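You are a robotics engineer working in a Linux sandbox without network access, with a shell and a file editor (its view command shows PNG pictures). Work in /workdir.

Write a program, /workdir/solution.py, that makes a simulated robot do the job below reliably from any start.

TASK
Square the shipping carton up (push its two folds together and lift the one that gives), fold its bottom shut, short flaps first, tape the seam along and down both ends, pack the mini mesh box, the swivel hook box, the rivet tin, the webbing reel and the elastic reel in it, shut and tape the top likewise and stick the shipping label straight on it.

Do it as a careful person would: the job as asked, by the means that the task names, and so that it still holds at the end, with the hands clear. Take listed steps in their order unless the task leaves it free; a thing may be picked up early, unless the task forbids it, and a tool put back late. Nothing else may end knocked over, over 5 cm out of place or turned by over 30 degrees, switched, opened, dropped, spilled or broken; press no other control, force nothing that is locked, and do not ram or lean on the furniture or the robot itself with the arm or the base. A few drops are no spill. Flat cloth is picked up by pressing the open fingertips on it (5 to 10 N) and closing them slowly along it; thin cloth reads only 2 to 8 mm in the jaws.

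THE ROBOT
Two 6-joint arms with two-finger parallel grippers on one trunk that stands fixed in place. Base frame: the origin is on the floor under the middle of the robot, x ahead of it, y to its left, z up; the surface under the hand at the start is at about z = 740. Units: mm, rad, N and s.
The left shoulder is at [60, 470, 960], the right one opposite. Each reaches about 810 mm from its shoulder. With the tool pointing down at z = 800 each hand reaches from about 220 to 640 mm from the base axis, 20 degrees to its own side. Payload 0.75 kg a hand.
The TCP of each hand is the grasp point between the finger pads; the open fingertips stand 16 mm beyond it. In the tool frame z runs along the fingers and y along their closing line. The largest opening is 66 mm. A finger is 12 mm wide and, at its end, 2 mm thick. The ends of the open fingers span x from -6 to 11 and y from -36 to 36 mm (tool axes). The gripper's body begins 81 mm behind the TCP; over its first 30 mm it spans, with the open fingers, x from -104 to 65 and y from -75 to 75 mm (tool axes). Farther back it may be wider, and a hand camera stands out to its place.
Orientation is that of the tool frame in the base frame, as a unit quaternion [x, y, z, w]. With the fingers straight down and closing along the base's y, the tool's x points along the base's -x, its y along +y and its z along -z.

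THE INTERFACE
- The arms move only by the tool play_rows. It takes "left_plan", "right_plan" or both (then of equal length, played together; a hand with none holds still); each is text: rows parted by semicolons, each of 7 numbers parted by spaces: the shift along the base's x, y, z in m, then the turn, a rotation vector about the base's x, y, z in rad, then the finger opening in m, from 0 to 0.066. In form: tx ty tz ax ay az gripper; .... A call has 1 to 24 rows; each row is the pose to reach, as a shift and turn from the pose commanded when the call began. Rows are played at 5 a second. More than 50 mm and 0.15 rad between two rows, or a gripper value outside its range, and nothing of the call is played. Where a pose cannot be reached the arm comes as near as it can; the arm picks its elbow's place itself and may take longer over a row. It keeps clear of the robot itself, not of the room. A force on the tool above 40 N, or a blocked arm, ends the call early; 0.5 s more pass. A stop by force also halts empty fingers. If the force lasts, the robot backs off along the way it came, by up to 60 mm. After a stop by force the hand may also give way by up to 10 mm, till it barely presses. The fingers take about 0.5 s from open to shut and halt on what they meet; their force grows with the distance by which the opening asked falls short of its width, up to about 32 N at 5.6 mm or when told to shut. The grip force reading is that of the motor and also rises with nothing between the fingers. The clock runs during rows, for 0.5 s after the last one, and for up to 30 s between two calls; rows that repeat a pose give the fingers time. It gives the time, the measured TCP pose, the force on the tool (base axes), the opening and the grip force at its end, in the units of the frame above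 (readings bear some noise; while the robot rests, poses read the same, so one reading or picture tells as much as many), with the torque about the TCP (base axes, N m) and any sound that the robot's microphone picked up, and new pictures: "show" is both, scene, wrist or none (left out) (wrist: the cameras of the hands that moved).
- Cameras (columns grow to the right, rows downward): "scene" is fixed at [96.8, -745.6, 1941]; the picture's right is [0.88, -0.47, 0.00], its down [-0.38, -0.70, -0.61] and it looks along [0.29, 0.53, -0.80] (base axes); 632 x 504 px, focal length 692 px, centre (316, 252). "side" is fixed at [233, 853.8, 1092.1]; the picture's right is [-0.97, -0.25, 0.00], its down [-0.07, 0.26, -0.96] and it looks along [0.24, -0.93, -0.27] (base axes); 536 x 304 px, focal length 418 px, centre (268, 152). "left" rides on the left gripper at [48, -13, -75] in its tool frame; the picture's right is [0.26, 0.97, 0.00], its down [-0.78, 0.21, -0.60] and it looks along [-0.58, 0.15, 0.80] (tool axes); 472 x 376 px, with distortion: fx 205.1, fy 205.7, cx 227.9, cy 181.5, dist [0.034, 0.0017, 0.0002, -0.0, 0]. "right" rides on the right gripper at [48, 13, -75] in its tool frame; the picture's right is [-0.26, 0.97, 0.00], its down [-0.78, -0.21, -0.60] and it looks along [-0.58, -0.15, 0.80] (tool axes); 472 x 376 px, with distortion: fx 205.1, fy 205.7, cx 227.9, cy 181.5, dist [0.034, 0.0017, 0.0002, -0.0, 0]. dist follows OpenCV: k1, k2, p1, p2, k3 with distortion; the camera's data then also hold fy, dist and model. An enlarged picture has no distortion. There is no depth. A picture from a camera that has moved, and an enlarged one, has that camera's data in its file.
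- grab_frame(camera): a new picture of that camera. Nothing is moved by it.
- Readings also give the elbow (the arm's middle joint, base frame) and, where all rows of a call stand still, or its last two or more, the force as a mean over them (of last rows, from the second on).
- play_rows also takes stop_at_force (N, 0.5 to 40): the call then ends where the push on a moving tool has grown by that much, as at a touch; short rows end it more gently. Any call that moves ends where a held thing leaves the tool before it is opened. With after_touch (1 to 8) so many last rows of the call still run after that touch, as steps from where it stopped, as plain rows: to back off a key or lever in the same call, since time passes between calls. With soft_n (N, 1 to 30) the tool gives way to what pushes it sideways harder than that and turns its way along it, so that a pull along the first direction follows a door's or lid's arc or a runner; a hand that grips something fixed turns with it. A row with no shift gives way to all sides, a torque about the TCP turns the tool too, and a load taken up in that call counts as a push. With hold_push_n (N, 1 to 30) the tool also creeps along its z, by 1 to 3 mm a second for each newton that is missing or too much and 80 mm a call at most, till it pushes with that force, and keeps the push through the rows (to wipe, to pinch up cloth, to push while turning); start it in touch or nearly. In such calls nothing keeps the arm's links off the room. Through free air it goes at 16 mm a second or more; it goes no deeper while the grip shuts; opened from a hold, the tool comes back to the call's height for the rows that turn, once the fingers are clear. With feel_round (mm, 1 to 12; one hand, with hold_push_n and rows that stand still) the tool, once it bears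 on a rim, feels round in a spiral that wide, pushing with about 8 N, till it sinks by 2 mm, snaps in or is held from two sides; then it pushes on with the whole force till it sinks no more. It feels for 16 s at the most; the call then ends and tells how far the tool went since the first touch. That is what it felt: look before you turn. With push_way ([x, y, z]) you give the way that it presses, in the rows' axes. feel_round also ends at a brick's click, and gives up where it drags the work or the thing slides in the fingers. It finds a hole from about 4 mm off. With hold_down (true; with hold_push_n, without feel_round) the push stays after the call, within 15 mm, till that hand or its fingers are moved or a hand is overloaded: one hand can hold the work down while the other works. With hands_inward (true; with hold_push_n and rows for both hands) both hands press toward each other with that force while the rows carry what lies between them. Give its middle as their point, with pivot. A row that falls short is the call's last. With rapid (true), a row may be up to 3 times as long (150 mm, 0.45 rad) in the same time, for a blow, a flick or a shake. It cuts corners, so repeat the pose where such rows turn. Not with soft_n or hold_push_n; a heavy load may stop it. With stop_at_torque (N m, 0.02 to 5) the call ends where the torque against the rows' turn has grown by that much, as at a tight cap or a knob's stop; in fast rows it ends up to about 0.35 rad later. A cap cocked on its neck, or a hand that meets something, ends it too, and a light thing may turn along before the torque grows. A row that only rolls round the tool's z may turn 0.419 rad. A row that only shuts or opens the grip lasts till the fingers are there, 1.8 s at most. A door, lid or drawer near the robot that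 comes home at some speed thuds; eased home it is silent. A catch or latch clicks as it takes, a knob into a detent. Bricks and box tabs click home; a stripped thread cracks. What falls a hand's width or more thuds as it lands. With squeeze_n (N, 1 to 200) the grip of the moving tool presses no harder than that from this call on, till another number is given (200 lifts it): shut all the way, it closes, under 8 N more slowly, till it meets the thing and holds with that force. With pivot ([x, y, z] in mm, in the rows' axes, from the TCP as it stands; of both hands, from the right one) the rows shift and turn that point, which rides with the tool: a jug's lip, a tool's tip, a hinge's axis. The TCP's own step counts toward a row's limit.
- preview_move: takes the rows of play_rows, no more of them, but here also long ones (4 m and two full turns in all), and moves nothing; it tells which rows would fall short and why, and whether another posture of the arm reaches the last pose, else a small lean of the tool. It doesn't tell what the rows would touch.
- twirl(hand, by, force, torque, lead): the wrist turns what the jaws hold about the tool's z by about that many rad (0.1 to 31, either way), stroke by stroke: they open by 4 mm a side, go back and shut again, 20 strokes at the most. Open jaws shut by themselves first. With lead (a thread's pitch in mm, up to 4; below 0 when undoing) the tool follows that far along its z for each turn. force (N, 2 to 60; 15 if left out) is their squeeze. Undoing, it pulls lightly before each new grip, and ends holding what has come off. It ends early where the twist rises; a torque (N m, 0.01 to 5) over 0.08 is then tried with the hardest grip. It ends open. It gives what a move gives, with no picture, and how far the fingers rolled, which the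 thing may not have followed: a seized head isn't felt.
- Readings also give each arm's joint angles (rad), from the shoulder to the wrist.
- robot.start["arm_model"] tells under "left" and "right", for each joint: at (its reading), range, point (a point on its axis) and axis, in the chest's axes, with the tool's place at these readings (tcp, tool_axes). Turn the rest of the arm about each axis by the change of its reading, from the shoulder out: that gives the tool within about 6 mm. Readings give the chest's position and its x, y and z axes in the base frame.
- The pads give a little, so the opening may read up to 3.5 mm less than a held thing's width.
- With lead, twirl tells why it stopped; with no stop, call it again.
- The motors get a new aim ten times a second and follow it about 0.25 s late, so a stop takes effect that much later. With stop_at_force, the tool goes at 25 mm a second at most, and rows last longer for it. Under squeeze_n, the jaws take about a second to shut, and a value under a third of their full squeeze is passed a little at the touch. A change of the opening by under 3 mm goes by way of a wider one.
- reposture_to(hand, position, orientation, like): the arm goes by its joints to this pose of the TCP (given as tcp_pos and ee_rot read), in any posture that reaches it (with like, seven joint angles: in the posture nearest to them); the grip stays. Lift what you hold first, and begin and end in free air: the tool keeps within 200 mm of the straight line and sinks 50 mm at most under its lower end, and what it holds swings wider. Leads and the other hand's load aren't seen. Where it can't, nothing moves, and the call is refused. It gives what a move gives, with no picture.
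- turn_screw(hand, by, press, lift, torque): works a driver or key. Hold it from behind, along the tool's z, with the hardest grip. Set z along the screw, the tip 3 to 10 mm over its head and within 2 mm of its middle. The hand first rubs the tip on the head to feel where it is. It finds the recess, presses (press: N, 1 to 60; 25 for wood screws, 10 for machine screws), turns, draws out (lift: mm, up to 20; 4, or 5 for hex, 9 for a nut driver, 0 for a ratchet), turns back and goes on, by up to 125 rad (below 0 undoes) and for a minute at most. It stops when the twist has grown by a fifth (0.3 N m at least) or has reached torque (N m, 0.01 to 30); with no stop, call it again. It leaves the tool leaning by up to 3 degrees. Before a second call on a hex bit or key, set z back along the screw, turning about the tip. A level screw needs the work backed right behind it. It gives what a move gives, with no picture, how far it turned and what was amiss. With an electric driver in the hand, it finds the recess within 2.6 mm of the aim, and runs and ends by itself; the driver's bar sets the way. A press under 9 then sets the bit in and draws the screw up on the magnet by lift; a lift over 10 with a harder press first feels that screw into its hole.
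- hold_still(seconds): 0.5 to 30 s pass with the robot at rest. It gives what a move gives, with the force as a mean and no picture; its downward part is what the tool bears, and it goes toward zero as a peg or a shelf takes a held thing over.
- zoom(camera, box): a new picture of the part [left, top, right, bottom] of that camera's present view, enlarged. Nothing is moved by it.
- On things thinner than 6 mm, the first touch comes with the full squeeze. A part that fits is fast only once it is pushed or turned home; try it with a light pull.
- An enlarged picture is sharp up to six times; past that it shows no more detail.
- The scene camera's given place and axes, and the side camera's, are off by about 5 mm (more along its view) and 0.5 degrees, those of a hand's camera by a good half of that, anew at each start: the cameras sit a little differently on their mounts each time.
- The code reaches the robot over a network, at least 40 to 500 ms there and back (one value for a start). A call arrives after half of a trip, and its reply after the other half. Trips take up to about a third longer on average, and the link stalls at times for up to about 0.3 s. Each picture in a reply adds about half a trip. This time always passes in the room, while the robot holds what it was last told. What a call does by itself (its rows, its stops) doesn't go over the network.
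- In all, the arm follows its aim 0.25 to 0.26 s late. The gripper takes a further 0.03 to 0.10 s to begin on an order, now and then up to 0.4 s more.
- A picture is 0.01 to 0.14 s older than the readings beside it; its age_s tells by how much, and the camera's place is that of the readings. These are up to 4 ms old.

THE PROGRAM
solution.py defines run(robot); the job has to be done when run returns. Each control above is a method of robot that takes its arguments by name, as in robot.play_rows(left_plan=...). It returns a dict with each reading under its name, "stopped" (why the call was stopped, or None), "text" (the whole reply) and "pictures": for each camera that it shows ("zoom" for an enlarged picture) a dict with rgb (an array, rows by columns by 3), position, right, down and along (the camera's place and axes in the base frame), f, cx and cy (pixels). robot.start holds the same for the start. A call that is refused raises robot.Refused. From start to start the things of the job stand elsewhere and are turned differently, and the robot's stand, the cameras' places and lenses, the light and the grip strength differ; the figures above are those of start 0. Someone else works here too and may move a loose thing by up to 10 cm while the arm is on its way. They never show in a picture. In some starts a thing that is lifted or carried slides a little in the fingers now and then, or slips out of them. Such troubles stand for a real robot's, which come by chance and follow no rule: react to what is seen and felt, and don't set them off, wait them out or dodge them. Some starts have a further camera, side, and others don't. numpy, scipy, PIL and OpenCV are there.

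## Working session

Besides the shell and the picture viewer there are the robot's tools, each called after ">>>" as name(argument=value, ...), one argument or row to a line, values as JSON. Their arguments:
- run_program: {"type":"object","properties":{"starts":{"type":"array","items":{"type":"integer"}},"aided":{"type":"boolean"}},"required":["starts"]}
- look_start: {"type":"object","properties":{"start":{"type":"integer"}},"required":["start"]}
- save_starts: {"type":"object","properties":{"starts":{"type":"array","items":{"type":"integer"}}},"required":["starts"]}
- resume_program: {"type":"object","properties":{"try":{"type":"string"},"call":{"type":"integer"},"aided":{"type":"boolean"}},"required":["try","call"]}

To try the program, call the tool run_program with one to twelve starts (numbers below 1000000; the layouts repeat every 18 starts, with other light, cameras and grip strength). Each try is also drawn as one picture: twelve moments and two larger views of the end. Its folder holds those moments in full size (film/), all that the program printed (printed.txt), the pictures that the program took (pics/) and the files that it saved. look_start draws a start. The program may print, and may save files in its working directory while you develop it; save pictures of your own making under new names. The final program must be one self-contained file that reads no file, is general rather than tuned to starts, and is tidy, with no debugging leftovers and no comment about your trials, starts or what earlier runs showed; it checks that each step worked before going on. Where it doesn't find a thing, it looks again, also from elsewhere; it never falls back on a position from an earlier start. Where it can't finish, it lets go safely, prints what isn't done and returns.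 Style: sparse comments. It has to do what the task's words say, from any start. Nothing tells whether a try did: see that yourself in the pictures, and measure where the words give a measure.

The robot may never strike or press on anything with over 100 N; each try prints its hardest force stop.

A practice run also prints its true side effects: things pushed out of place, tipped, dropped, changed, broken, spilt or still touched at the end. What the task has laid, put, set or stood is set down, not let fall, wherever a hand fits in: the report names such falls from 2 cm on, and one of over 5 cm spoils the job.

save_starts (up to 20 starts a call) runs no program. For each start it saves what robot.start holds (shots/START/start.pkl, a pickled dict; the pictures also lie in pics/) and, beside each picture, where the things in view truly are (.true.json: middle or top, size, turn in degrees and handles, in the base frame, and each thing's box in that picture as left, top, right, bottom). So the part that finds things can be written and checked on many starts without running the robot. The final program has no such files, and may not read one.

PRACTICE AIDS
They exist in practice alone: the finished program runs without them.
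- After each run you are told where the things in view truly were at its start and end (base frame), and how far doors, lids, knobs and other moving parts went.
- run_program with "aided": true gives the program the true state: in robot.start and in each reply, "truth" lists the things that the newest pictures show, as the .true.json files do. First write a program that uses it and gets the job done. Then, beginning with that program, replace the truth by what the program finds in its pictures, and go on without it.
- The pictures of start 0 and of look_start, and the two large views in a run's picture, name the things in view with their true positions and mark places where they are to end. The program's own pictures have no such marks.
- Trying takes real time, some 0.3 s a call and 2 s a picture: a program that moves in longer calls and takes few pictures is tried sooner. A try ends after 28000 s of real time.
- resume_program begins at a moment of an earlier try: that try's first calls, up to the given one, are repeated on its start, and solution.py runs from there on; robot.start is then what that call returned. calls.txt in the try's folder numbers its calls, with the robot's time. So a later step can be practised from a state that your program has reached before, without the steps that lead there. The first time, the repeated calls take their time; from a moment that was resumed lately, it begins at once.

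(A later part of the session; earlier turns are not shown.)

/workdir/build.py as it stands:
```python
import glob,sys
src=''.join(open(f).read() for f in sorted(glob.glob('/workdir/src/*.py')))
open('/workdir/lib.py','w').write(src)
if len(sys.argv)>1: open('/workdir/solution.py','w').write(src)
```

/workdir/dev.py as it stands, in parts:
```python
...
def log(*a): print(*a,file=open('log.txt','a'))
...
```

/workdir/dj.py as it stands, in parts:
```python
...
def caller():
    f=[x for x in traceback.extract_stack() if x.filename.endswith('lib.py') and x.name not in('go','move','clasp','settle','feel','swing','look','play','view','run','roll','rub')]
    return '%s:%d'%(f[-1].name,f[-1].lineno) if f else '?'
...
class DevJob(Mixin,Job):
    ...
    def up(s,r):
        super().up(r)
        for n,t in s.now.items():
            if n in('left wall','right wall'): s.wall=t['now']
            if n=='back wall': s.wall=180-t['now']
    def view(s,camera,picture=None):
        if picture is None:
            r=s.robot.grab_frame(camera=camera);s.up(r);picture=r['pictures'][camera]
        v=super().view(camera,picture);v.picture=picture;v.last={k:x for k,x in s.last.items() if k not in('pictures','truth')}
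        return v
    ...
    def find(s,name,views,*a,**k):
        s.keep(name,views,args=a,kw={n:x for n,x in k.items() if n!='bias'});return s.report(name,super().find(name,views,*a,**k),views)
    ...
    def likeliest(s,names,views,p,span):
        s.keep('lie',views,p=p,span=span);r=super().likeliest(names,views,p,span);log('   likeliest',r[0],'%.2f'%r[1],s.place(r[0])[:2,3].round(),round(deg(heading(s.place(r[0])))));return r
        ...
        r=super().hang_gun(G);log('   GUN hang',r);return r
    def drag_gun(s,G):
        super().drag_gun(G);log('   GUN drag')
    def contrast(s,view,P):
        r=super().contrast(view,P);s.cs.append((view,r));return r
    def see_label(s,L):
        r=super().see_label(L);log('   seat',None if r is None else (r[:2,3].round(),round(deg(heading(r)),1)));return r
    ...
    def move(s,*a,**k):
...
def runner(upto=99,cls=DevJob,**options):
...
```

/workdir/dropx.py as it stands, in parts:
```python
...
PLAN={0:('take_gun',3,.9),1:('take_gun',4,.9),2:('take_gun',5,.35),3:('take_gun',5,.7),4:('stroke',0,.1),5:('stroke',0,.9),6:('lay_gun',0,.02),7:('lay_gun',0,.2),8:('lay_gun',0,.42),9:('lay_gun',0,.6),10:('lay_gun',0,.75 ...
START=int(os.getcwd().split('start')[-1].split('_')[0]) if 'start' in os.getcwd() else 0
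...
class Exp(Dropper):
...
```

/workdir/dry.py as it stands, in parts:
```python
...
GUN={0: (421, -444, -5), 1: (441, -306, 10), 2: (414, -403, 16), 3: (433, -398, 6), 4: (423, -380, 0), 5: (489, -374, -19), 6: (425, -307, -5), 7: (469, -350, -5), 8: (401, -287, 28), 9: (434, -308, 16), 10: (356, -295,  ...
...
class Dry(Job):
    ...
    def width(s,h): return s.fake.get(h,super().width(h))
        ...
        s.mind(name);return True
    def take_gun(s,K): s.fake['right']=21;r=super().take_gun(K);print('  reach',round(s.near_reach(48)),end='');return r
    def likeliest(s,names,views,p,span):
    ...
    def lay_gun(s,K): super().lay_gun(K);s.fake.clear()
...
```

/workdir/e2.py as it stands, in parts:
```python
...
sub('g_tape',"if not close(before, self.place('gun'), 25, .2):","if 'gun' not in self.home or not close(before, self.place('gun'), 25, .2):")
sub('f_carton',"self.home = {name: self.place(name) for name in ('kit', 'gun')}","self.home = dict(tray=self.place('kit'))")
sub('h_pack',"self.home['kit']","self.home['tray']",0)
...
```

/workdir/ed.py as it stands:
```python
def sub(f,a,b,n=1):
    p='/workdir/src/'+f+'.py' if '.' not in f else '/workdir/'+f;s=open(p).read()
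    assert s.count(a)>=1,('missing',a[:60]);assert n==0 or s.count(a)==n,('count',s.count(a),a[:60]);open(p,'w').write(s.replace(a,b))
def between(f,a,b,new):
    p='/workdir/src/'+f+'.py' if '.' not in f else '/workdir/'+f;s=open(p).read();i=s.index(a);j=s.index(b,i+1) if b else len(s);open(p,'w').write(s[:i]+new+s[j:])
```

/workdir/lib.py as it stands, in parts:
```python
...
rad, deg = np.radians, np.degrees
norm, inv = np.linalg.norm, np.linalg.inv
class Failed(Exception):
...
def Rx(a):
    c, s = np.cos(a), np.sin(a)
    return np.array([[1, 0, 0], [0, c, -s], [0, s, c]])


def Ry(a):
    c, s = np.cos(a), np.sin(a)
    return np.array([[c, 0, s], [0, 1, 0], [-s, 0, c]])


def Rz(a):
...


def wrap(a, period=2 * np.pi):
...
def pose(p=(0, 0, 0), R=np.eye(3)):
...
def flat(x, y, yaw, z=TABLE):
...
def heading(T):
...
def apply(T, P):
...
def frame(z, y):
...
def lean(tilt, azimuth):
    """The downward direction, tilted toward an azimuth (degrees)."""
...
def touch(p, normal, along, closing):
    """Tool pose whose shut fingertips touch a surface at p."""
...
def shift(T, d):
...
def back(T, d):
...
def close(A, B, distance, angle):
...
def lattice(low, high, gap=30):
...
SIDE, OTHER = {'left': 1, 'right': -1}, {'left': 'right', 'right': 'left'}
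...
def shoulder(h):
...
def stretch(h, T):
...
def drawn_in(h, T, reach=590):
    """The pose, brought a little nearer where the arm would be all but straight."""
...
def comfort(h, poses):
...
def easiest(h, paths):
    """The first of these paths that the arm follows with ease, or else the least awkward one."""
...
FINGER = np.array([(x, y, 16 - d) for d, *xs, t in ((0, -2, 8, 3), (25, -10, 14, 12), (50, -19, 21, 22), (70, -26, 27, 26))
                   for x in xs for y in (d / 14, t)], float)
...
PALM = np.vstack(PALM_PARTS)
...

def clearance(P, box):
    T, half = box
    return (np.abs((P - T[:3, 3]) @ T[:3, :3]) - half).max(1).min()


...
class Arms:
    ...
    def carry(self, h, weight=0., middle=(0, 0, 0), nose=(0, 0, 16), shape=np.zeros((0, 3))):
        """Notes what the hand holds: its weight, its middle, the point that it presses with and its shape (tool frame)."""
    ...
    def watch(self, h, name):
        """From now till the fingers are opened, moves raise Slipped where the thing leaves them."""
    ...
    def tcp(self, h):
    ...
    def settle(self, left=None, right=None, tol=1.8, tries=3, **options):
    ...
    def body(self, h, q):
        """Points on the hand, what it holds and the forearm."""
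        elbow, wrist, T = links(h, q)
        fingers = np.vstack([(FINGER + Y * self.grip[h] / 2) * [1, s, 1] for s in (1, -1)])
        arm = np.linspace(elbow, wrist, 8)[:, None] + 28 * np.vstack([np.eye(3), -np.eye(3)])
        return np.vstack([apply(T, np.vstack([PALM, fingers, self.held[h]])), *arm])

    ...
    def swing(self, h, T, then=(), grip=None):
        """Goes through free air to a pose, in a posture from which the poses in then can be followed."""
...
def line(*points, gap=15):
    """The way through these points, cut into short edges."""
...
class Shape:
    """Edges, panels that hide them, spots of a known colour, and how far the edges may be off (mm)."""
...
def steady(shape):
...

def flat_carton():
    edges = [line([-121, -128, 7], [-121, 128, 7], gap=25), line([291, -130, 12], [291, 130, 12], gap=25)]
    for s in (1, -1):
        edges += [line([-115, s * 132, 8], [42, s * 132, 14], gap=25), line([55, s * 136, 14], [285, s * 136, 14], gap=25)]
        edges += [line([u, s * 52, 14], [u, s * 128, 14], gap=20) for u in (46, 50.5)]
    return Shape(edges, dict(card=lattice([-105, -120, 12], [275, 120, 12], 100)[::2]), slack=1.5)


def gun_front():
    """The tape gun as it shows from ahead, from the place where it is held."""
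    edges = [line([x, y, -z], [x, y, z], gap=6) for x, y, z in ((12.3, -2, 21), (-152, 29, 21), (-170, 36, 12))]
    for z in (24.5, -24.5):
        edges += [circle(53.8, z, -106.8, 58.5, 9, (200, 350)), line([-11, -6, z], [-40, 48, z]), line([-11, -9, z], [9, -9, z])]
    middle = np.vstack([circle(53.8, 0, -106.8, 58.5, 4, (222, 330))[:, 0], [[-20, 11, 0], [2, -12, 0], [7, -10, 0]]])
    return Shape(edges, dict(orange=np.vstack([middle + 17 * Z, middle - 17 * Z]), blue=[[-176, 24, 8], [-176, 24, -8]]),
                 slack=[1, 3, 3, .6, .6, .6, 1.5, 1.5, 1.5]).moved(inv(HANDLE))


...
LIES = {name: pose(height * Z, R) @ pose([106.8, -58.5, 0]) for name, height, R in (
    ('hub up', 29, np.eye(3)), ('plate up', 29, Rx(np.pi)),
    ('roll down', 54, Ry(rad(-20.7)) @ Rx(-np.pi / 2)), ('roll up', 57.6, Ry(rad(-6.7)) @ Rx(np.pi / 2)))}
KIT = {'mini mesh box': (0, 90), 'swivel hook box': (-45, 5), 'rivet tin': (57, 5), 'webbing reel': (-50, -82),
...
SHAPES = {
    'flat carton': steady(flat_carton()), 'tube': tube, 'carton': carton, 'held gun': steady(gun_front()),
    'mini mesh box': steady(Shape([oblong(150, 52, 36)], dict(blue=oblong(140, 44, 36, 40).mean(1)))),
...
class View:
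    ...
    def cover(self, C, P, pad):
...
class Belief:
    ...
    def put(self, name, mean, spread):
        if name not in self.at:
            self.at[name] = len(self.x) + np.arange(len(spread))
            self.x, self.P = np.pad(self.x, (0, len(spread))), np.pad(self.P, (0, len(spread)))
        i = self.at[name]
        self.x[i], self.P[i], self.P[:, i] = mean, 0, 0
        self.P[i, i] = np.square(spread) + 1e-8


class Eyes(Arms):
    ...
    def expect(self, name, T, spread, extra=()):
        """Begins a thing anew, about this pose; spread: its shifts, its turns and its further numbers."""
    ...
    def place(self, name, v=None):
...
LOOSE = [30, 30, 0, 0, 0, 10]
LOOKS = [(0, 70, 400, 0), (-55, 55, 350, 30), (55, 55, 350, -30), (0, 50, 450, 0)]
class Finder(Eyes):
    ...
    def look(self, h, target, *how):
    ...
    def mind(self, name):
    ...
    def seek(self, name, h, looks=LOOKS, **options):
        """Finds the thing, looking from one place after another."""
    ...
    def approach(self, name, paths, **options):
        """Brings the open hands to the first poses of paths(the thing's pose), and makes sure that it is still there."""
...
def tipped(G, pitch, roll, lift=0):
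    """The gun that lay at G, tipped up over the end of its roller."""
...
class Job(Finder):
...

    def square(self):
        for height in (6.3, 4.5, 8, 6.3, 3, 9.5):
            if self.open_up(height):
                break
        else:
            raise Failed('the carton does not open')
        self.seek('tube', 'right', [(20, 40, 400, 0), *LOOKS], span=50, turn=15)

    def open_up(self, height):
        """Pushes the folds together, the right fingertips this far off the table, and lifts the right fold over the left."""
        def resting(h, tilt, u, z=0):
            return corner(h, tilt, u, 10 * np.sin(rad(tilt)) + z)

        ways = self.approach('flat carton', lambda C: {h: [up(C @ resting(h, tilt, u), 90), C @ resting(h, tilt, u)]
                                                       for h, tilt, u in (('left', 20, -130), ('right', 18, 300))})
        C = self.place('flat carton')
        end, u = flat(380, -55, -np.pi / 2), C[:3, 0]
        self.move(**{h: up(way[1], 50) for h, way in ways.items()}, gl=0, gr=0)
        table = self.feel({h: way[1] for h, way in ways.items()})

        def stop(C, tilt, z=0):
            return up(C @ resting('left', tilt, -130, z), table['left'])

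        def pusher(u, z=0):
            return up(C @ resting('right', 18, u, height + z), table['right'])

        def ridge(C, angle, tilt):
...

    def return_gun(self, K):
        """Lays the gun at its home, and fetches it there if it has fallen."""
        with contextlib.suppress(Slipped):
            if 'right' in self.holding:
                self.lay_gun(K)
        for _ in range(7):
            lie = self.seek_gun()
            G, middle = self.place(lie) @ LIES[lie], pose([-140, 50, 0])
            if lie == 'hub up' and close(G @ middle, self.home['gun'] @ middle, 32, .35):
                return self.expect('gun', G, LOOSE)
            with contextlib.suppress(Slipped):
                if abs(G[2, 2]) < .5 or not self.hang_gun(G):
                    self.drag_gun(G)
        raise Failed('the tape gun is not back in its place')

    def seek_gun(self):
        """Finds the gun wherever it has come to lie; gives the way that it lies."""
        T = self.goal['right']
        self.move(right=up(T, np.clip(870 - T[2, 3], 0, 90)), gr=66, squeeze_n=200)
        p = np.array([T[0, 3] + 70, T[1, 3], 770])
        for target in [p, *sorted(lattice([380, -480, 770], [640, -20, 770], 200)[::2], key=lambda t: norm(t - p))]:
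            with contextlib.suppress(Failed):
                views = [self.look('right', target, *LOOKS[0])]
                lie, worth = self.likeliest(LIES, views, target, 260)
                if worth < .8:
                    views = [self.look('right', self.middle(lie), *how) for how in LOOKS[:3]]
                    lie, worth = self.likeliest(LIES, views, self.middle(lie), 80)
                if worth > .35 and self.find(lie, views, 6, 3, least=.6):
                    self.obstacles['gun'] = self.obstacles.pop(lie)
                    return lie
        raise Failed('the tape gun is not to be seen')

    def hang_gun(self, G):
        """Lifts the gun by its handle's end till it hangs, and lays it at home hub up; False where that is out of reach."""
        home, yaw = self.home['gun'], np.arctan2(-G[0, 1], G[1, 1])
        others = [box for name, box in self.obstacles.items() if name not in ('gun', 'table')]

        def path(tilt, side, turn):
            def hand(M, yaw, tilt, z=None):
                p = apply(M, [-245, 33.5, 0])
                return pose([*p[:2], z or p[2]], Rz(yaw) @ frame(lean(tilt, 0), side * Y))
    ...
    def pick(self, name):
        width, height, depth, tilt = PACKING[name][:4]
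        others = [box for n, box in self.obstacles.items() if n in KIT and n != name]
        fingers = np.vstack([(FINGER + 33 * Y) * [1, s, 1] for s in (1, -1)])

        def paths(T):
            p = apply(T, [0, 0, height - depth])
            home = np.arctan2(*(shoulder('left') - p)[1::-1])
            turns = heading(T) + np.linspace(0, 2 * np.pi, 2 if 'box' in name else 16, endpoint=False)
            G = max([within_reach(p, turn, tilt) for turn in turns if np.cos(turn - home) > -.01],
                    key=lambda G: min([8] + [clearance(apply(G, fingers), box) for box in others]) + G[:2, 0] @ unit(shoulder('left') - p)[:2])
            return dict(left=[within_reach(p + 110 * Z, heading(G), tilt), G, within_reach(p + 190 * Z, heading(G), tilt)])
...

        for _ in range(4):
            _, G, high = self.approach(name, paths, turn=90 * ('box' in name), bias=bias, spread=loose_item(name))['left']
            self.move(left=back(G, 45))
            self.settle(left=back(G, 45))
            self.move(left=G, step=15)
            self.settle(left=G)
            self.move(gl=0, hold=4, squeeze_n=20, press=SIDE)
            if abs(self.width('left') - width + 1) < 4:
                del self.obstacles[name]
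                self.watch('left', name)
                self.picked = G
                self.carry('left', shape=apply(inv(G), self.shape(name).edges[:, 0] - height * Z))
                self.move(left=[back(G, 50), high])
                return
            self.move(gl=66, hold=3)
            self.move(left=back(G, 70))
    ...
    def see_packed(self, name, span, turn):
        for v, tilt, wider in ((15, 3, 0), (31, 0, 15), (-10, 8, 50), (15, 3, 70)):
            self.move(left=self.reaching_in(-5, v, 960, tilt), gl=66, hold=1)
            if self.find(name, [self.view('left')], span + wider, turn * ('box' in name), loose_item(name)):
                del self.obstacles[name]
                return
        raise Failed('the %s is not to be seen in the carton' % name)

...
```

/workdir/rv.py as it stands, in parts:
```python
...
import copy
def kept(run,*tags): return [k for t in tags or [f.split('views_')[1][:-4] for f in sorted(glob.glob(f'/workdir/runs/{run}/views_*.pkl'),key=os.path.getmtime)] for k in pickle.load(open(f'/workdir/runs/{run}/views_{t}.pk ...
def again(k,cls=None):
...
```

```bash
cd /workdir; cp -r src src_099; python3 - <<'E'
from ed import *
# packing
sub('h_pack',"if abs(self.width('left') - width + 1) < 4:","if -10 < self.width('left') - width < 3:")
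sub('h_pack',"""            if self.find(name, [self.view('left')], span + wider,""","""            views = [self.view('left')]
            self.find('carton', views, 25, 4, least=.62)
            if self.find(name, views, span + wider,""")
# collapsed carton
between('c_shapes','def flat_carton():','def gun_front','''def flat_carton(angle=0):
    """The carton as it comes, or sprung open a little."""
    def risen(P):
        return P + np.clip((P[..., :1] + 120) / 170, 0, 1) * 170 * (Ry(-angle) @ X - X)

    edges = [line([-121, -128, 7], [-121, 128, 7], gap=25), line([291, -130, 12], [291, 130, 12], gap=25)]
    for s in (1, -1):
        edges += [line([-115, s * 132, 8], [42, s * 132, 14], gap=25), line([55, s * 136, 14], [285, s * 136, 14], gap=25)]
        edges += [line([u, s * 52, 14], [u, s * 128, 14], gap=20) for u in (46, 50.5)]
    return Shape([risen(e) for e in edges], dict(card=risen(lattice([-105, -120, 12], [275, 120, 12], 100)[::2])), slack=1.5)


''')
sub('c_shapes',"'flat carton': steady(flat_carton())","'flat carton': flat_carton")
sub('d_sight',"        if name not in self.at:\n","        if len(self.at.get(name, ())) != len(spread):\n")
between('f_carton','    def square(self):','    def open_up','''    def square(self):
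        for height in (6.3, 4.5, 8, 6.3, 3, 9.5):
            if self.open_up(height):
                with contextlib.suppress(Failed):
                    return self.seek('tube', 'right', [(20, 40, 400, 0), *LOOKS[:2]], span=50, turn=15, least=.65)
                self.expect('flat carton', self.place('tube'), LOOSE + [8], [rad(12)])
                self.seek('flat carton', 'right', span=200, turn=25, sweeps=[(6, rad(np.arange(0, 46, 2)))])
                del self.obstacles['tube']
        raise Failed('the carton does not open')

''')
sub('f_carton',"""        ways = self.approach('flat carton', lambda C: {h: [up(C @ resting(h, tilt, u), 90), C @ resting(h, tilt, u)]
                                                       for h, tilt, u in (('left', 20, -130), ('right', 18, 300))})
        C = self.place('flat carton')
        end, u = flat(380, -55, -np.pi / 2), C[:3, 0]
""","""        ways = self.approach('flat carton', lambda C: {h: [up(C @ resting(h, tilt, u), 90), C @ resting(h, tilt, u)]
                                                       for h, tilt, u in (('left', 20, -130), ('right', 18, 300))})
        C, sprung = self.place('flat carton'), self.belief['flat carton'][6:].sum()
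        end, u = flat(380, -55, -np.pi / 2), C[:3, 0]
""")
sub('f_carton',"""            return up(C @ resting('right', 18, u, height + z), table['right'])
""","""            u, z = u - 170 * (1 - np.cos(sprung)), z + max(168 * np.sin(sprung) - 10, 0)
            return up(C @ resting('right', 18, u, height + z), table['right'])
""")
# gun
sub('c_shapes',"""    ('roll down', 54, Ry(rad(-20.7)) @ Rx(-np.pi / 2)), ('roll up', 57.6, Ry(rad(-6.7)) @ Rx(np.pi / 2)))}""",
"""    ('roll down', 54, Ry(rad(-20.7)) @ Rx(-np.pi / 2)), ('nose down', 54, Ry(rad(48.6)) @ Rx(-np.pi / 2)),
    ('roll up', 57.6, Ry(rad(-6.7)) @ Rx(np.pi / 2)))}""")
between('g_tape','    def return_gun(self, K):','    def take_gun','''    def return_gun(self, K):
        """Lays the gun at its home, and fetches it there if it has fallen."""
        with contextlib.suppress(Slipped):
            if 'right' in self.holding:
                self.lay_gun(K)
        for _ in range(9):
            lie, sure = self.seek_gun()
            G, middle = self.place(lie) @ LIES[lie], pose([-140, 50, 0])
            if sure and lie == 'hub up' and close(G @ middle, self.home['gun'] @ middle, 35, .35):
                return self.expect('gun', G, LOOSE)
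            with contextlib.suppress(Slipped):
                if abs(G[2, 2]) < .5:
                    self.topple_gun(G)
                elif not (sure and self.hang_gun(G)):
                    self.drag_gun(G)
        raise Failed('the tape gun is not back in its place')

    def seek_gun(self):
        """Finds the gun wherever it has come to lie; gives the way that it lies, and whether that fits well."""
        T = self.goal['right']
        self.move(right=up(T, np.clip(870 - T[2, 3], 0, 90)), gr=66, squeeze_n=200)
        p = np.array([T[0, 3] + 70, T[1, 3], 770])
        for target in [p, *sorted(lattice([380, -480, 770], [640, -20, 770], 200)[::2], key=lambda t: norm(t - p))]:
            with contextlib.suppress(Failed):
                views = [self.look('right', target, *LOOKS[0])]
                lie, worth = self.likeliest(LIES, views, target, 260)
                if .25 < worth < .8:
                    views = [self.look('right', self.middle(lie), *how) for how in LOOKS[:3]]
                    lie, worth = self.likeliest(LIES, views, self.middle(lie), 80)
                if worth > .43:
                    sure = self.find(lie, views, 6, 3, least=.65)
                    self.mind(lie)
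                    self.obstacles['gun'] = self.obstacles.pop(lie)
                    return lie, sure
        raise Failed('the tape gun is not to be seen')

    def hang_gun(self, G):
        """Lifts the gun by its handle's end till it hangs, and lays it at home hub up; False where that is out of reach."""
        home, yaw = self.home['gun'], np.arctan2(-G[0, 1], G[1, 1])
        others = [box for name, box in self.obstacles.items() if name not in ('gun', 'table')]
        short = home @ pose(-70 * X)

        def path(x, tilt, side, turn):
            def hand(M, yaw, tilt, z=None):
                p = apply(M, [x, 33.5, 0])
                return pose([*p[:2], z or p[2]], Rz(yaw) @ frame(lean(tilt, 0), side * Y))

            laying = [tipped(short, a, 0, z) for a, z in ((90, 20), (90, -5), (75, -5), (55, -4), (35, -3))]
            laying += [tipped(home @ pose(-25 * X), 15, 0, -2), up(home, 2)]
            return ([back(hand(G, yaw, tilt), d) for d in (110, 45, 0)] + [drawn_in('right', hand(G, yaw, tilt, 1080), 545)]
                    + [hand(home @ pose(80 * X), yaw + t * turn, 0, 1080) for t in np.linspace(0, 1, 6)]
                    + [hand(M, heading(home), -30 * M[2, 0]) for M in laying])

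        def worth(way):
            room = min(clearance(apply(T, np.vstack([PALM, *open_fingers(44)])), box) for T in way[:4] for box in others)
            reach = max(stretch('right', T) for T in way)
            return -1 if room < -4 else min(comfort('right', way), .15, room / 50 + .1, (590 - reach) / 100)

        turn = wrap(heading(home) - yaw)
        choices = itertools.product((-245, -215), (0, 20, -20, 35, -35), (1, -1), (turn, turn - np.copysign(2 * np.pi, turn)))
        way = max((path(*choice) for choice in choices), key=worth)
        if worth(way) < .02:
            return False
        self.swing('right', way[0], way[1:], 44)
        for T in way[1:3]:
            self.move(right=T, step=15)
            self.settle(right=T)
        self.move(gr=0, hold=6, squeeze_n=8, press=SIDE)
        if 14 < self.width('right') < 36:
            self.watch('right', 'fallen gun')
            self.carry('right', 3.5, (0, 0, 10))
            self.move(right=way[3:11], step=14, turn=.07, hold=5)
            self.settle(right=way[10], tol=4)
            self.carry('right', 2.5, (0, 0, 10))
            self.move(right=way[11:], step=10, turn=.07, press=SIDE)
            self.carry('right')
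        self.move(gr=50, hold=3, squeeze_n=200)
        return True

    def poke_gun(self, p, steps, **push):
        """Takes the fingertips down to p and along the step that has the most room."""
        step = max(steps, key=lambda d: min(55, *(clearance([p + t * d - 30 * Z for t in (.6, 1)], self.obstacles[name])
                                                  for name in ('carton', 'label', 'platform'))))
        p = p if push else p - .65 * step
        azimuth = deg(np.arctan2(*(p - shoulder('right'))[1::-1]))
        way = easiest('right', [[touch(p + d, Z, lean(tilt, azimuth), Rz(rad(azimuth)) @ Y) for d in (90 * Z, 25 * Z, step)]
                                for tilt in (15, 25, 35, 45, 0)])
        self.swing('right', way[0], way[1:], 0)
        self.move(right=way[1], step=15)
        self.settle(right=way[1], tol=4)
        self.move(hold=16, **push) if push else self.move(right=up(way[1], -25))
        self.move(right=shift(self.goal['right'], step), step=8, press=() if push else SIDE, **push)
        self.move(right=up(self.tcp('right'), 50), fr=0)

    def topple_gun(self, G):
        """Pushes over the gun that stands on edge, hub up where there is room."""
        self.poke_gun(apply(G, [-107, 58, 0]) + 25 * Z, [side * 85 * G[:3, 2] for side in (-1, 1)])

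    def drag_gun(self, G):
        """Draws the lying gun by the top of its roll toward where its handle is free to be gripped."""
        roll, grip = apply(G, [[-107, 50, 0], [-245, 33, 0]])
        step = np.clip([430, -370, 0] + roll - grip, [320, -470, 0], [470, -290, 0]) - roll * [1, 1, 0]
        step *= np.clip(norm(step), 50, 150) / norm(step)
        self.poke_gun(roll + 29 * Z, [Rz(rad(a)) @ step for a in (0, -20, 20, -40, 40, -70, 70)],
                      fr=-5 * Z, hold_push_n=5, push_way=[0, 0, -1])

''')
sub('b_motion',"def clearance(P, box):","""def open_fingers(opening):
    return [(FINGER + Y * opening / 2) * [1, s, 1] for s in (1, -1)]


def clearance(P, box):""")
sub('b_motion',"""        fingers = np.vstack([(FINGER + Y * self.grip[h] / 2) * [1, s, 1] for s in (1, -1)])
""","")
sub('b_motion',"np.vstack([PALM, fingers, self.held[h]])","np.vstack([PALM, *open_fingers(self.grip[h]), self.held[h]])")
sub('d_sight',"""            for s in (1, -1):
                view.cover(C, apply(T, (FINGER + Y * self.width(h) / 2) * [1, s, 1]), 3 if h == camera else 8)""","""            for finger in open_fingers(self.width(h)):
                view.cover(C, apply(T, finger), 3 if h == camera else 8)""")
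sub('h_pack',"np.vstack([(FINGER + 33 * Y) * [1, s, 1] for s in (1, -1)])","np.vstack(open_fingers(66))")
sub('dj.py',"""        super().drag_gun(G);log('   GUN drag')
""","""        super().drag_gun(G);log('   GUN drag')
    def topple_gun(s,G):
        super().topple_gun(G);log('   GUN topple')
""")
sub('dry.py',"    def drag_gun(s,G):","    def topple_gun(s,G): print('  topple',G[:2,3].round());super().topple_gun(G)\n    def drag_gun(s,G):")
E
time python3 dg.py 4 "[('hub up',480,-330,40),('plate up',646,-266,177),('plate up',545,-215,94),('roll down',405,-285,-78),('roll up',450,-300,20),('nose down',307,-415,-110),('nose down',500,-479,-90),('plate up',450,-350,0),('hub up',420,-300,-100),('hub up',420,-300,150),('plate up',330,-380,177),('plate up',330,-380,-150),('plate up',330,-380,150),('plate up',400,-470,-120),('plate up',400,-290,100),('hub up',470,-370,0),('hub up',400,-470,-100),('hub up',330,-380,177),('hub up',400,-290,100),('plate up',250,-410,-155)]" 2>&1 | tr '\n' ' ' | sed 's/ (/\n(/g'
```

```text
  reach 535home [ 564. -430.] label [ 657. -380.]
('hub up', 480, -330, 40)   hang [ 599. -306.] 40 True
('plate up', 646, -266, 177)   hang [ 536. -319.] 177 False   drag [ 536. -319.]
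('plate up', 545, -215, 94)   hang [ 479. -113.] 94 True
('roll down', 405, -285, -78)   topple [ 421. -362.]
('roll up', 450, -300, 20)   topple [ 556. -261.]
('nose down', 307, -415, -110)   topple [ 268. -523.]
('nose down', 500, -479, -90)   topple [ 500. -594.]
('plate up', 450, -350, 0)   hang [ 557. -292.] 0 True
('hub up', 420, -300, -100)   hang [ 344. -395.] -100 True
('hub up', 420, -300, 150)   hang [ 357. -196.] 150 True
('plate up', 330, -380, 177)   hang [ 220. -433.] 177 True
('plate up', 330, -380, -150)   hang [ 267. -484.] -150 True
('plate up', 330, -380, 150)   hang [ 208. -377.] 150 True
('plate up', 400, -470, -120)   hang [ 397. -592.] -120 True
('plate up', 400, -290, 100)   hang [ 324. -195.] 100 True
('hub up', 470, -370, 0)
('hub up', 400, -470, -100)   hang [ 324. -565.] -100 True
('hub up', 330, -380, 177)   hang [ 226. -316.] 177 True
('hub up', 400, -290, 100)   hang [ 439. -175.] 100 True
('plate up', 250, -410, -155)   hang [ 178. -508.] -155 True 
real	0m22.312s
user	0m22.352s
sys	0m0.086s
```

```bash
cd /workdir; cat > lk.py <<'E'
from rv import *
import sys
for run in sys.argv[1:]:
    for k in [k for k in kept(run,*[t for t in ('7','x') if os.path.exists(f'runs/{run}/views_{t}.pkl')]) if k['name']=='lie'][:int(os.environ.get('N',6))]:
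        b,vs=again(k);lie,w=b.likeliest(LIES,vs,k['p'],k['span']);ok=b.find(lie,vs,6,3,least=.65);print(run,len(vs),lie,'%.2f'%w,b.place(lie)[:2,3].round(),round(deg(heading(b.place(lie)))),ok)
E
N=5 timeout 500 python3 lk.py 099_start10 099_start11 099_start7
```

```text
099_start10 1 plate up 0.41 [ 513. -190.] -6 True
099_start10 3 plate up 0.73 [ 518. -190.] -7 True
099_start10 1 plate up 0.84 [ 429. -266.] -20 True
099_start10 1 roll down 0.72 [ 294. -424.] -129 False
099_start10 3 nose down 0.63 [ 316. -387.] -106 True
099_start11 1 hub up 0.86 [ 462. -431.] -16 True
099_start11 1 nose down 0.73 [ 484. -428.] -56 True
099_start11 3 nose down 0.62 [ 485. -431.] -56 True
099_start11 1 nose down 0.60 [ 486. -430.] -54 True
099_start11 3 nose down 0.66 [ 486. -432.] -56 True
099_start7 1 roll up 0.53 [406. 160.] -68 False
099_start7 3 nose down 0.38 [382. 121.] 176 False
099_start7 1 roll up 0.55 [ 761. -107.] -63 False
099_start7 3 plate up 0.21 [ 817. -121.] 88 False
099_start7 1 nose down 0.51 [535.  47.] -8 False
```

```bash
cd /workdir; python3 - <<'E'
from ed import *
between('dropx.py','class Exp(Dropper):',None,"""class Exp(Dropper):
    spoilt=False
    def crack_long(s):
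        super().crack_long();s.armed=PLAN[START%12] if START%12 not in(1,6,7) else None
    def move(s,*a,**k):
        if START%12 in(1,6,7) and not s.spoilt and caller().startswith('open_up') and isinstance(k.get('left'),list) and len(k['left'])==3:
            s.spoilt=True;h,n={1:('left',0),6:('left',1),7:('right',1)}[START%12];k[h]=k[h][:n]+[up(T,35) for T in k[h][n:]];log('SPOIL',h,n)
        return super().move(*a,**k)
""")
E
cat > solution.py <<'E'
import sys;sys.path.insert(0,'/workdir')
from dropx import *
run=runner(cls=Exp,CHEAT=(),GUNTRUTH=False,SNAP=('true_up',))
E
python3 build.py; python3 dry.py 13 2>&1 | tail -3 | cut -c1-300
```

```text
  ! stroke:1908 rub:1856 {'rplat': -14}
  stretch {('r', 'crack_short', 1429): 574, ('r', 'crack_short', 1434): 578, ('r', 'swing', 472): 574, ('r', 'fold_short', 1409): 573, ('r', 'fold_short', 1412): 576, ('r', 'look', 991): 576}
13 t 1126 calls 493 tray [0. 0.]
```

>>> run_program(
  starts=[120,121,122,123,124,125,126,127,128,129,130,131],
  aided=true,
)

```text
start 120: the program ran to its end; ended at 1744 s after 1009 calls; force stops 0; side effects: none; picture: runs/100_start120/film.png
truly, at the start (base frame, mm): shipping carton middle [395.0, 143.0, 742.0], turned -76.0 degrees; mini mesh box middle [673.0, 500.0, 762.0], turned 6.0 degrees; shipping carton inside top [352.0, 132.0, 828.0], turned -76.0 degrees; swivel hook box middle [637.0, 411.0, 757.0], turned 6.0 degrees; rivet tin middle [739.0, 421.0, 756.0], turned 6.0 degrees; webbing reel middle [641.0, 324.0, 759.0], turned 6.0 degrees; elastic reel middle [740.0, 334.0, 765.0], turned 6.0 degrees; shipping label middle [640.0, -303.0, 815.0], turned -93.0 degrees; shipping carton back bottom flap middle [346.0, -45.0, 752.0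], turned to 0.0 degrees (shut 90.0, open 0.0); shipping carton back wall middle [437.0, -22.0, 752.0], turned to 178.0 degrees (shut 90.0, open 0.0); shipping carton front bottom flap middle [304.0, 120.0, 742.0], turned to 0.0 degrees (shut 90.0, open 0.0); shipping carton left bottom flap middle [299.0, 155.0, 749.0], turned to 0.0 degrees (shut 90.0, open 0.0); shipping carton left wall middle [386.0, 177.0, 749.0], turned to 2.0 degrees (shut 90.0, open 0.0); shipping carton back top flap middle [528.0, 1.0, 752.0], turned to 0.0 degrees (shut 90.0, open 0.0); shipping carton front top flap middle [486.0, 166.0, 742.0], turned to 0.0 degrees (shut 90.0, open 0.0); shipping carton left top flap middle [474.0, 199.0, 749.0], turned to 0.0 degrees (shut 90.0, open 0.0)
truly, at the end (base frame, mm): shipping carton middle [307.0, -72.0, 792.0], turned 145.0 degrees; mini mesh box middle [360.0, 5.0, 761.0], turned -126.0 degrees; shipping carton inside top [357.0, -1.0, 748.0], turned 145.0 degrees; swivel hook box middle [282.0, 34.0, 760.0], turned -121.0 degrees; rivet tin middle [421.0, -52.0, 759.0], turned -126.0 degrees; webbing reel middle [340.0, -20.0, 794.0], turned -103.0 degrees; elastic reel middle [374.0, 29.0, 800.0], turned -104.0 degrees; shipping label middle [333.0, -30.0, 845.0], turned 54.0 degrees; blue tape gun middle [329.0, -461.0, 769.0], turned -17.0 degrees; shipping carton left top flap middle [420.0, -46.0, 839.0], turned to 89.9 degrees (shut 90.0, open 0.0); shipping carton front top flap middle [332.0, -36.0, 843.0], turned to 90.2 degrees (shut 90.0, open 0.0); shipping carton right top flap middle [293.0, 46.0, 839.0], turned to 89.9 degrees (shut 90.0, open 0.0); shipping carton back top flap middle [381.0, 36.0, 843.0], turned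 to 90.1 degrees (shut 90.0, open 0.0); shipping carton back wall middle [406.0, 71.0, 792.0], turned to 90.8 degrees (shut 90.0, open 0.0); shipping carton left wall middle [456.0, -71.0, 792.0], turned to 89.2 degrees (shut 90.0, open 0.0); shipping carton right wall middle [257.0, 71.0, 792.0], turned to 89.2 degrees (shut 90.0, open 0.0)
truly, parts that move: shipping carton back bottom flap turns from 90 (shut) to 0 (open) degrees: 0 at the start, -1.4 to 90.3 on the way, 90 at the end; shipping carton back wall turns from 90 (shut) to 0 (open) degrees: 178 at the start, 45 to 178 on the way, 90.8 at the end; shipping carton front bottom flap turns from 90 (shut) to 0 (open) degrees: 0 at the start, -1.4 to 90.3 on the way, 90 at the end; shipping carton left bottom flap turns from 90 (shut) to 0 (open) degrees: 0 at the start, 0 to 145.4 on the way, 89.7 at the end; shipping carton left wall turns from 90 (shut) to 0 (open) degrees: 2 at the start, 2 to 135 on the way, 89.2 at the end; shipping carton back top flap turns from 90 (shut) to 0 (open) degrees: 0 at the start, -74.6 to 90.3 on the way, 90.1 at the end; shipping carton front top flap turns from 90 (shut) to 0 (open) degrees: 0 at the start, -74.8 to 90.3 on the way, 90.2 at the end; shipping carton left top flap turns from 90 (shut) to 0 (open) degrees: 0 at the start, 0 to 141.3 on the way, 89.9 at the end
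Going on, though the tape gun is not back in its place.

start 121: the program ran to its end; ended at 1327 s after 754 calls; force stops 0; side effects: none; picture: runs/100_start121/film.png
truly, at the start (base frame, mm): shipping carton middle [465.0, 38.0, 742.0], turned -100.0 degrees; mini mesh box middle [406.0, 343.0, 762.0], turned 97.0 degrees; shipping carton inside top [421.0, 46.0, 828.0], turned -100.0 degrees; swivel hook box middle [496.0, 309.0, 757.0], turned 97.0 degrees; rivet tin middle [484.0, 410.0, 756.0], turned 97.0 degrees; webbing reel middle [583.0, 314.0, 759.0], turned 97.0 degrees; elastic reel middle [571.0, 413.0, 765.0], turned 97.0 degrees; shipping label middle [672.0, -316.0, 815.0], turned -122.0 degrees; shipping carton back bottom flap middle [342.0, -112.0, 752.0], turned to 0.0 degrees (shut 90.0, open 0.0); shipping carton left bottom flap middle [383.0, 89.0, 749.0], turned to 0.0 degrees (shut 90.0, open 0.0); shipping carton back wall middle [435.0, -129.0, 752.0], turned to 178.0 degrees (shut 90.0, open 0.0); shipping carton front bottom flap middle [373.0, 55.0, 742.0], turned to 0.0 degrees (shut 90.0, open 0.0); picking tray middle [496.0, 354.0, 746.0], turned 97.0 degrees; shipping carton left wall middle [471.0, 73.0, 749.0], turned to 2.0 degrees (shut 90.0, open 0.0); shipping carton back top flap middle [527.0, -146.0, 752.0], turned to 0.0 degrees (shut 90.0, open 0.0); shipping carton front top flap middle [557.0, 22.0, 742.0], turned to 0.0 degrees (shut 90.0, open 0.0)
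truly, at the end (base frame, mm): shipping carton middle [309.0, -72.0, 792.0], turned 146.0 degrees; mini mesh box middle [359.0, -2.0, 761.0], turned 54.0 degrees; shipping carton inside top [357.0, 0.0, 748.0], turned 146.0 degrees; swivel hook box middle [281.0, 37.0, 760.0], turned 60.0 degrees; rivet tin middle [414.0, -49.0, 759.0], turned -12.0 degrees; webbing reel middle [341.0, -22.0, 794.0], turned -13.0 degrees; elastic reel middle [383.0, 25.0, 800.0], turned -35.0 degrees; shipping label middle [332.0, -34.0, 845.0], turned 56.0 degrees; blue tape gun middle [431.0, -382.0, 769.0], turned -6.0 degrees; picking tray middle [497.0, 356.0, 746.0], turned 97.0 degrees; shipping carton front top flap middle [333.0, -36.0, 843.0], turned to 90.2 degrees (shut 90.0, open 0.0); shipping carton left top flap middle [422.0, -43.0, 839.0], turned to 89.9 degrees (shut 90.0, open 0.0); shipping carton right top flap middle [292.0, 45.0, 839.0], turned to 89.9 degrees (shut 90.0, open 0.0); shipping carton back top flap middle [380.0, 38.0, 843.0], turned to 90.1 degrees (shut 90.0, open 0.0); shipping carton back wall middle [404.0, 74.0, 792.0], turned to 90.7 degrees (shut 90.0, open 0.0); shipping carton left wall middle [458.0, -67.0, 792.0], turned to 89.3 degrees (shut 90.0, open 0.0)
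truly, parts that move: shipping carton back bottom flap turns from 90 (shut) to 0 (open) degrees: 0 at the start, -1.4 to 90.3 on the way, 90 at the end; shipping carton left bottom flap turns from 90 (shut) to 0 (open) degrees: 0 at the start, 0 to 146.3 on the way, 89.7 at the end; shipping carton back wall turns from 90 (shut) to 0 (open) degrees: 178 at the start, 45 to 178 on the way, 90.7 at the end; shipping carton front bottom flap turns from 90 (shut) to 0 (open) degrees: 0 at the start, -1.4 to 90.3 on the way, 90 at the end; shipping carton left wall turns from 90 (shut) to 0 (open) degrees: 2 at the start, 2 to 135 on the way, 89.3 at the end; shipping carton back top flap turns from 90 (shut) to 0 (open) degrees: 0 at the start, -75.5 to 90.3 on the way, 90.1 at the end; shipping carton front top flap turns from 90 (shut) to 0 (open) degrees: 0 at the start, -74.6 to 90.3 on the way, 90.2 at the end; shipping carton left top flap turns from 90 (shut) to 0 (open) degrees: 0 at the start, 0 to 140.9 on the way, 89.9 at the end

start 122: the program ran to its end; ended at 1851 s after 877 calls; force stops 0; side effects: none; picture: runs/100_start122/film.png
truly, at the start (base frame, mm): shipping carton middle [484.0, 63.0, 742.0], turned -95.0 degrees; mini mesh box middle [679.0, 328.0, 762.0], turned -102.0 degrees; shipping carton inside top [440.0, 67.0, 828.0], turned -95.0 degrees; swivel hook box middle [606.0, 390.0, 757.0], turned -102.0 degrees; rivet tin middle [584.0, 290.0, 756.0], turned -102.0 degrees; webbing reel middle [522.0, 414.0, 759.0], turned -102.0 degrees; elastic reel middle [501.0, 316.0, 765.0], turned -102.0 degrees; shipping label middle [672.0, -373.0, 815.0], turned -72.0 degrees; shipping carton back bottom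 flap middle [376.0, -98.0, 752.0], turned to 0.0 degrees (shut 90.0, open 0.0); shipping carton right bottom flap middle [377.0, -133.0, 745.0], turned to -0.0 degrees (shut 90.0, open 0.0); shipping carton front bottom flap middle [391.0, 72.0, 742.0], turned to 0.0 degrees (shut 90.0, open 0.0); shipping carton back wall middle [469.0, -106.0, 752.0], turned to 178.0 degrees (shut 90.0, open 0.0); shipping carton left bottom flap middle [398.0, 106.0, 749.0], turned to 0.0 degrees (shut 90.0, open 0.0); picking tray middle [592.0, 347.0, 746.0], turned -102.0 degrees; shipping carton left wall middle [488.0, 98.0, 749.0], turned to 2.0 degrees (shut 90.0, open 0.0); shipping carton back top flap middle [563.0, -114.0, 752.0], turned to 0.0 degrees (shut 90.0, open 0.0)
truly, at the end (base frame, mm): shipping carton middle [308.0, -81.0, 792.0], turned 145.0 degrees; mini mesh box middle [361.0, -15.0, 761.0], turned 54.0 degrees; shipping carton inside top [358.0, -10.0, 748.0], turned 145.0 degrees; swivel hook box middle [285.0, 32.0, 760.0], turned 57.0 degrees; rivet tin middle [421.0, -67.0, 759.0], turned 146.0 degrees; webbing reel middle [339.0, -36.0, 794.0], turned 122.0 degrees; elastic reel middle [376.0, 9.0, 800.0], turned 144.0 degrees; shipping label middle [332.0, -44.0, 845.0], turned 54.0 degrees; blue tape gun middle [444.0, -323.0, 769.0], turned 8.0 degrees; shipping carton front top flap middle [333.0, -46.0, 843.0], turned to 90.2 degrees (shut 90.0, open 0.0); shipping carton left top flap middle [421.0, -55.0, 839.0], turned to 89.9 degrees (shut 90.0, open 0.0); shipping carton right top flap middle [293.0, 37.0, 839.0], turned to 89.9 degrees (shut 90.0, open 0.0); shipping carton back top flap middle [382.0, 27.0, 843.0], turned to 90.1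 degrees (shut 90.0, open 0.0); shipping carton back wall middle [407.0, 62.0, 792.0], turned to 90.8 degrees (shut 90.0, open 0.0); picking tray middle [595.0, 349.0, 746.0], turned -102.0 degrees; shipping carton left wall middle [457.0, -80.0, 792.0], turned to 89.2 degrees (shut 90.0, open 0.0)
truly, parts that move: shipping carton back bottom flap turns from 90 (shut) to 0 (open) degrees: 0 at the start, -1.5 to 90.3 on the way, 90 at the end; shipping carton right bottom flap turns from 90 (shut) to 0 (open) degrees: -0 at the start, -0 to 144 on the way, 89.7 at the end; shipping carton front bottom flap turns from 90 (shut) to 0 (open) degrees: 0 at the start, -1.4 to 90.3 on the way, 90 at the end; shipping carton back wall turns from 90 (shut) to 0 (open) degrees: 178 at the start, 45 to 178 on the way, 90.8 at the end; shipping carton left bottom flap turns from 90 (shut) to 0 (open) degrees: 0 at the start, 0 to 145.6 on the way, 89.7 at the end; shipping carton left wall turns from 90 (shut) to 0 (open) degrees: 2 at the start, 2 to 135 on the way, 89.2 at the end; shipping carton back top flap turns from 90 (shut) to 0 (open) degrees: 0 at the start, -76.4 to 90.3 on the way, 90.1 at the end; shipping carton left top flap turns from 90 (shut) to 0 (open) degrees: 0 at the start, 0 to 141.3 on the way, 89.9 at the end

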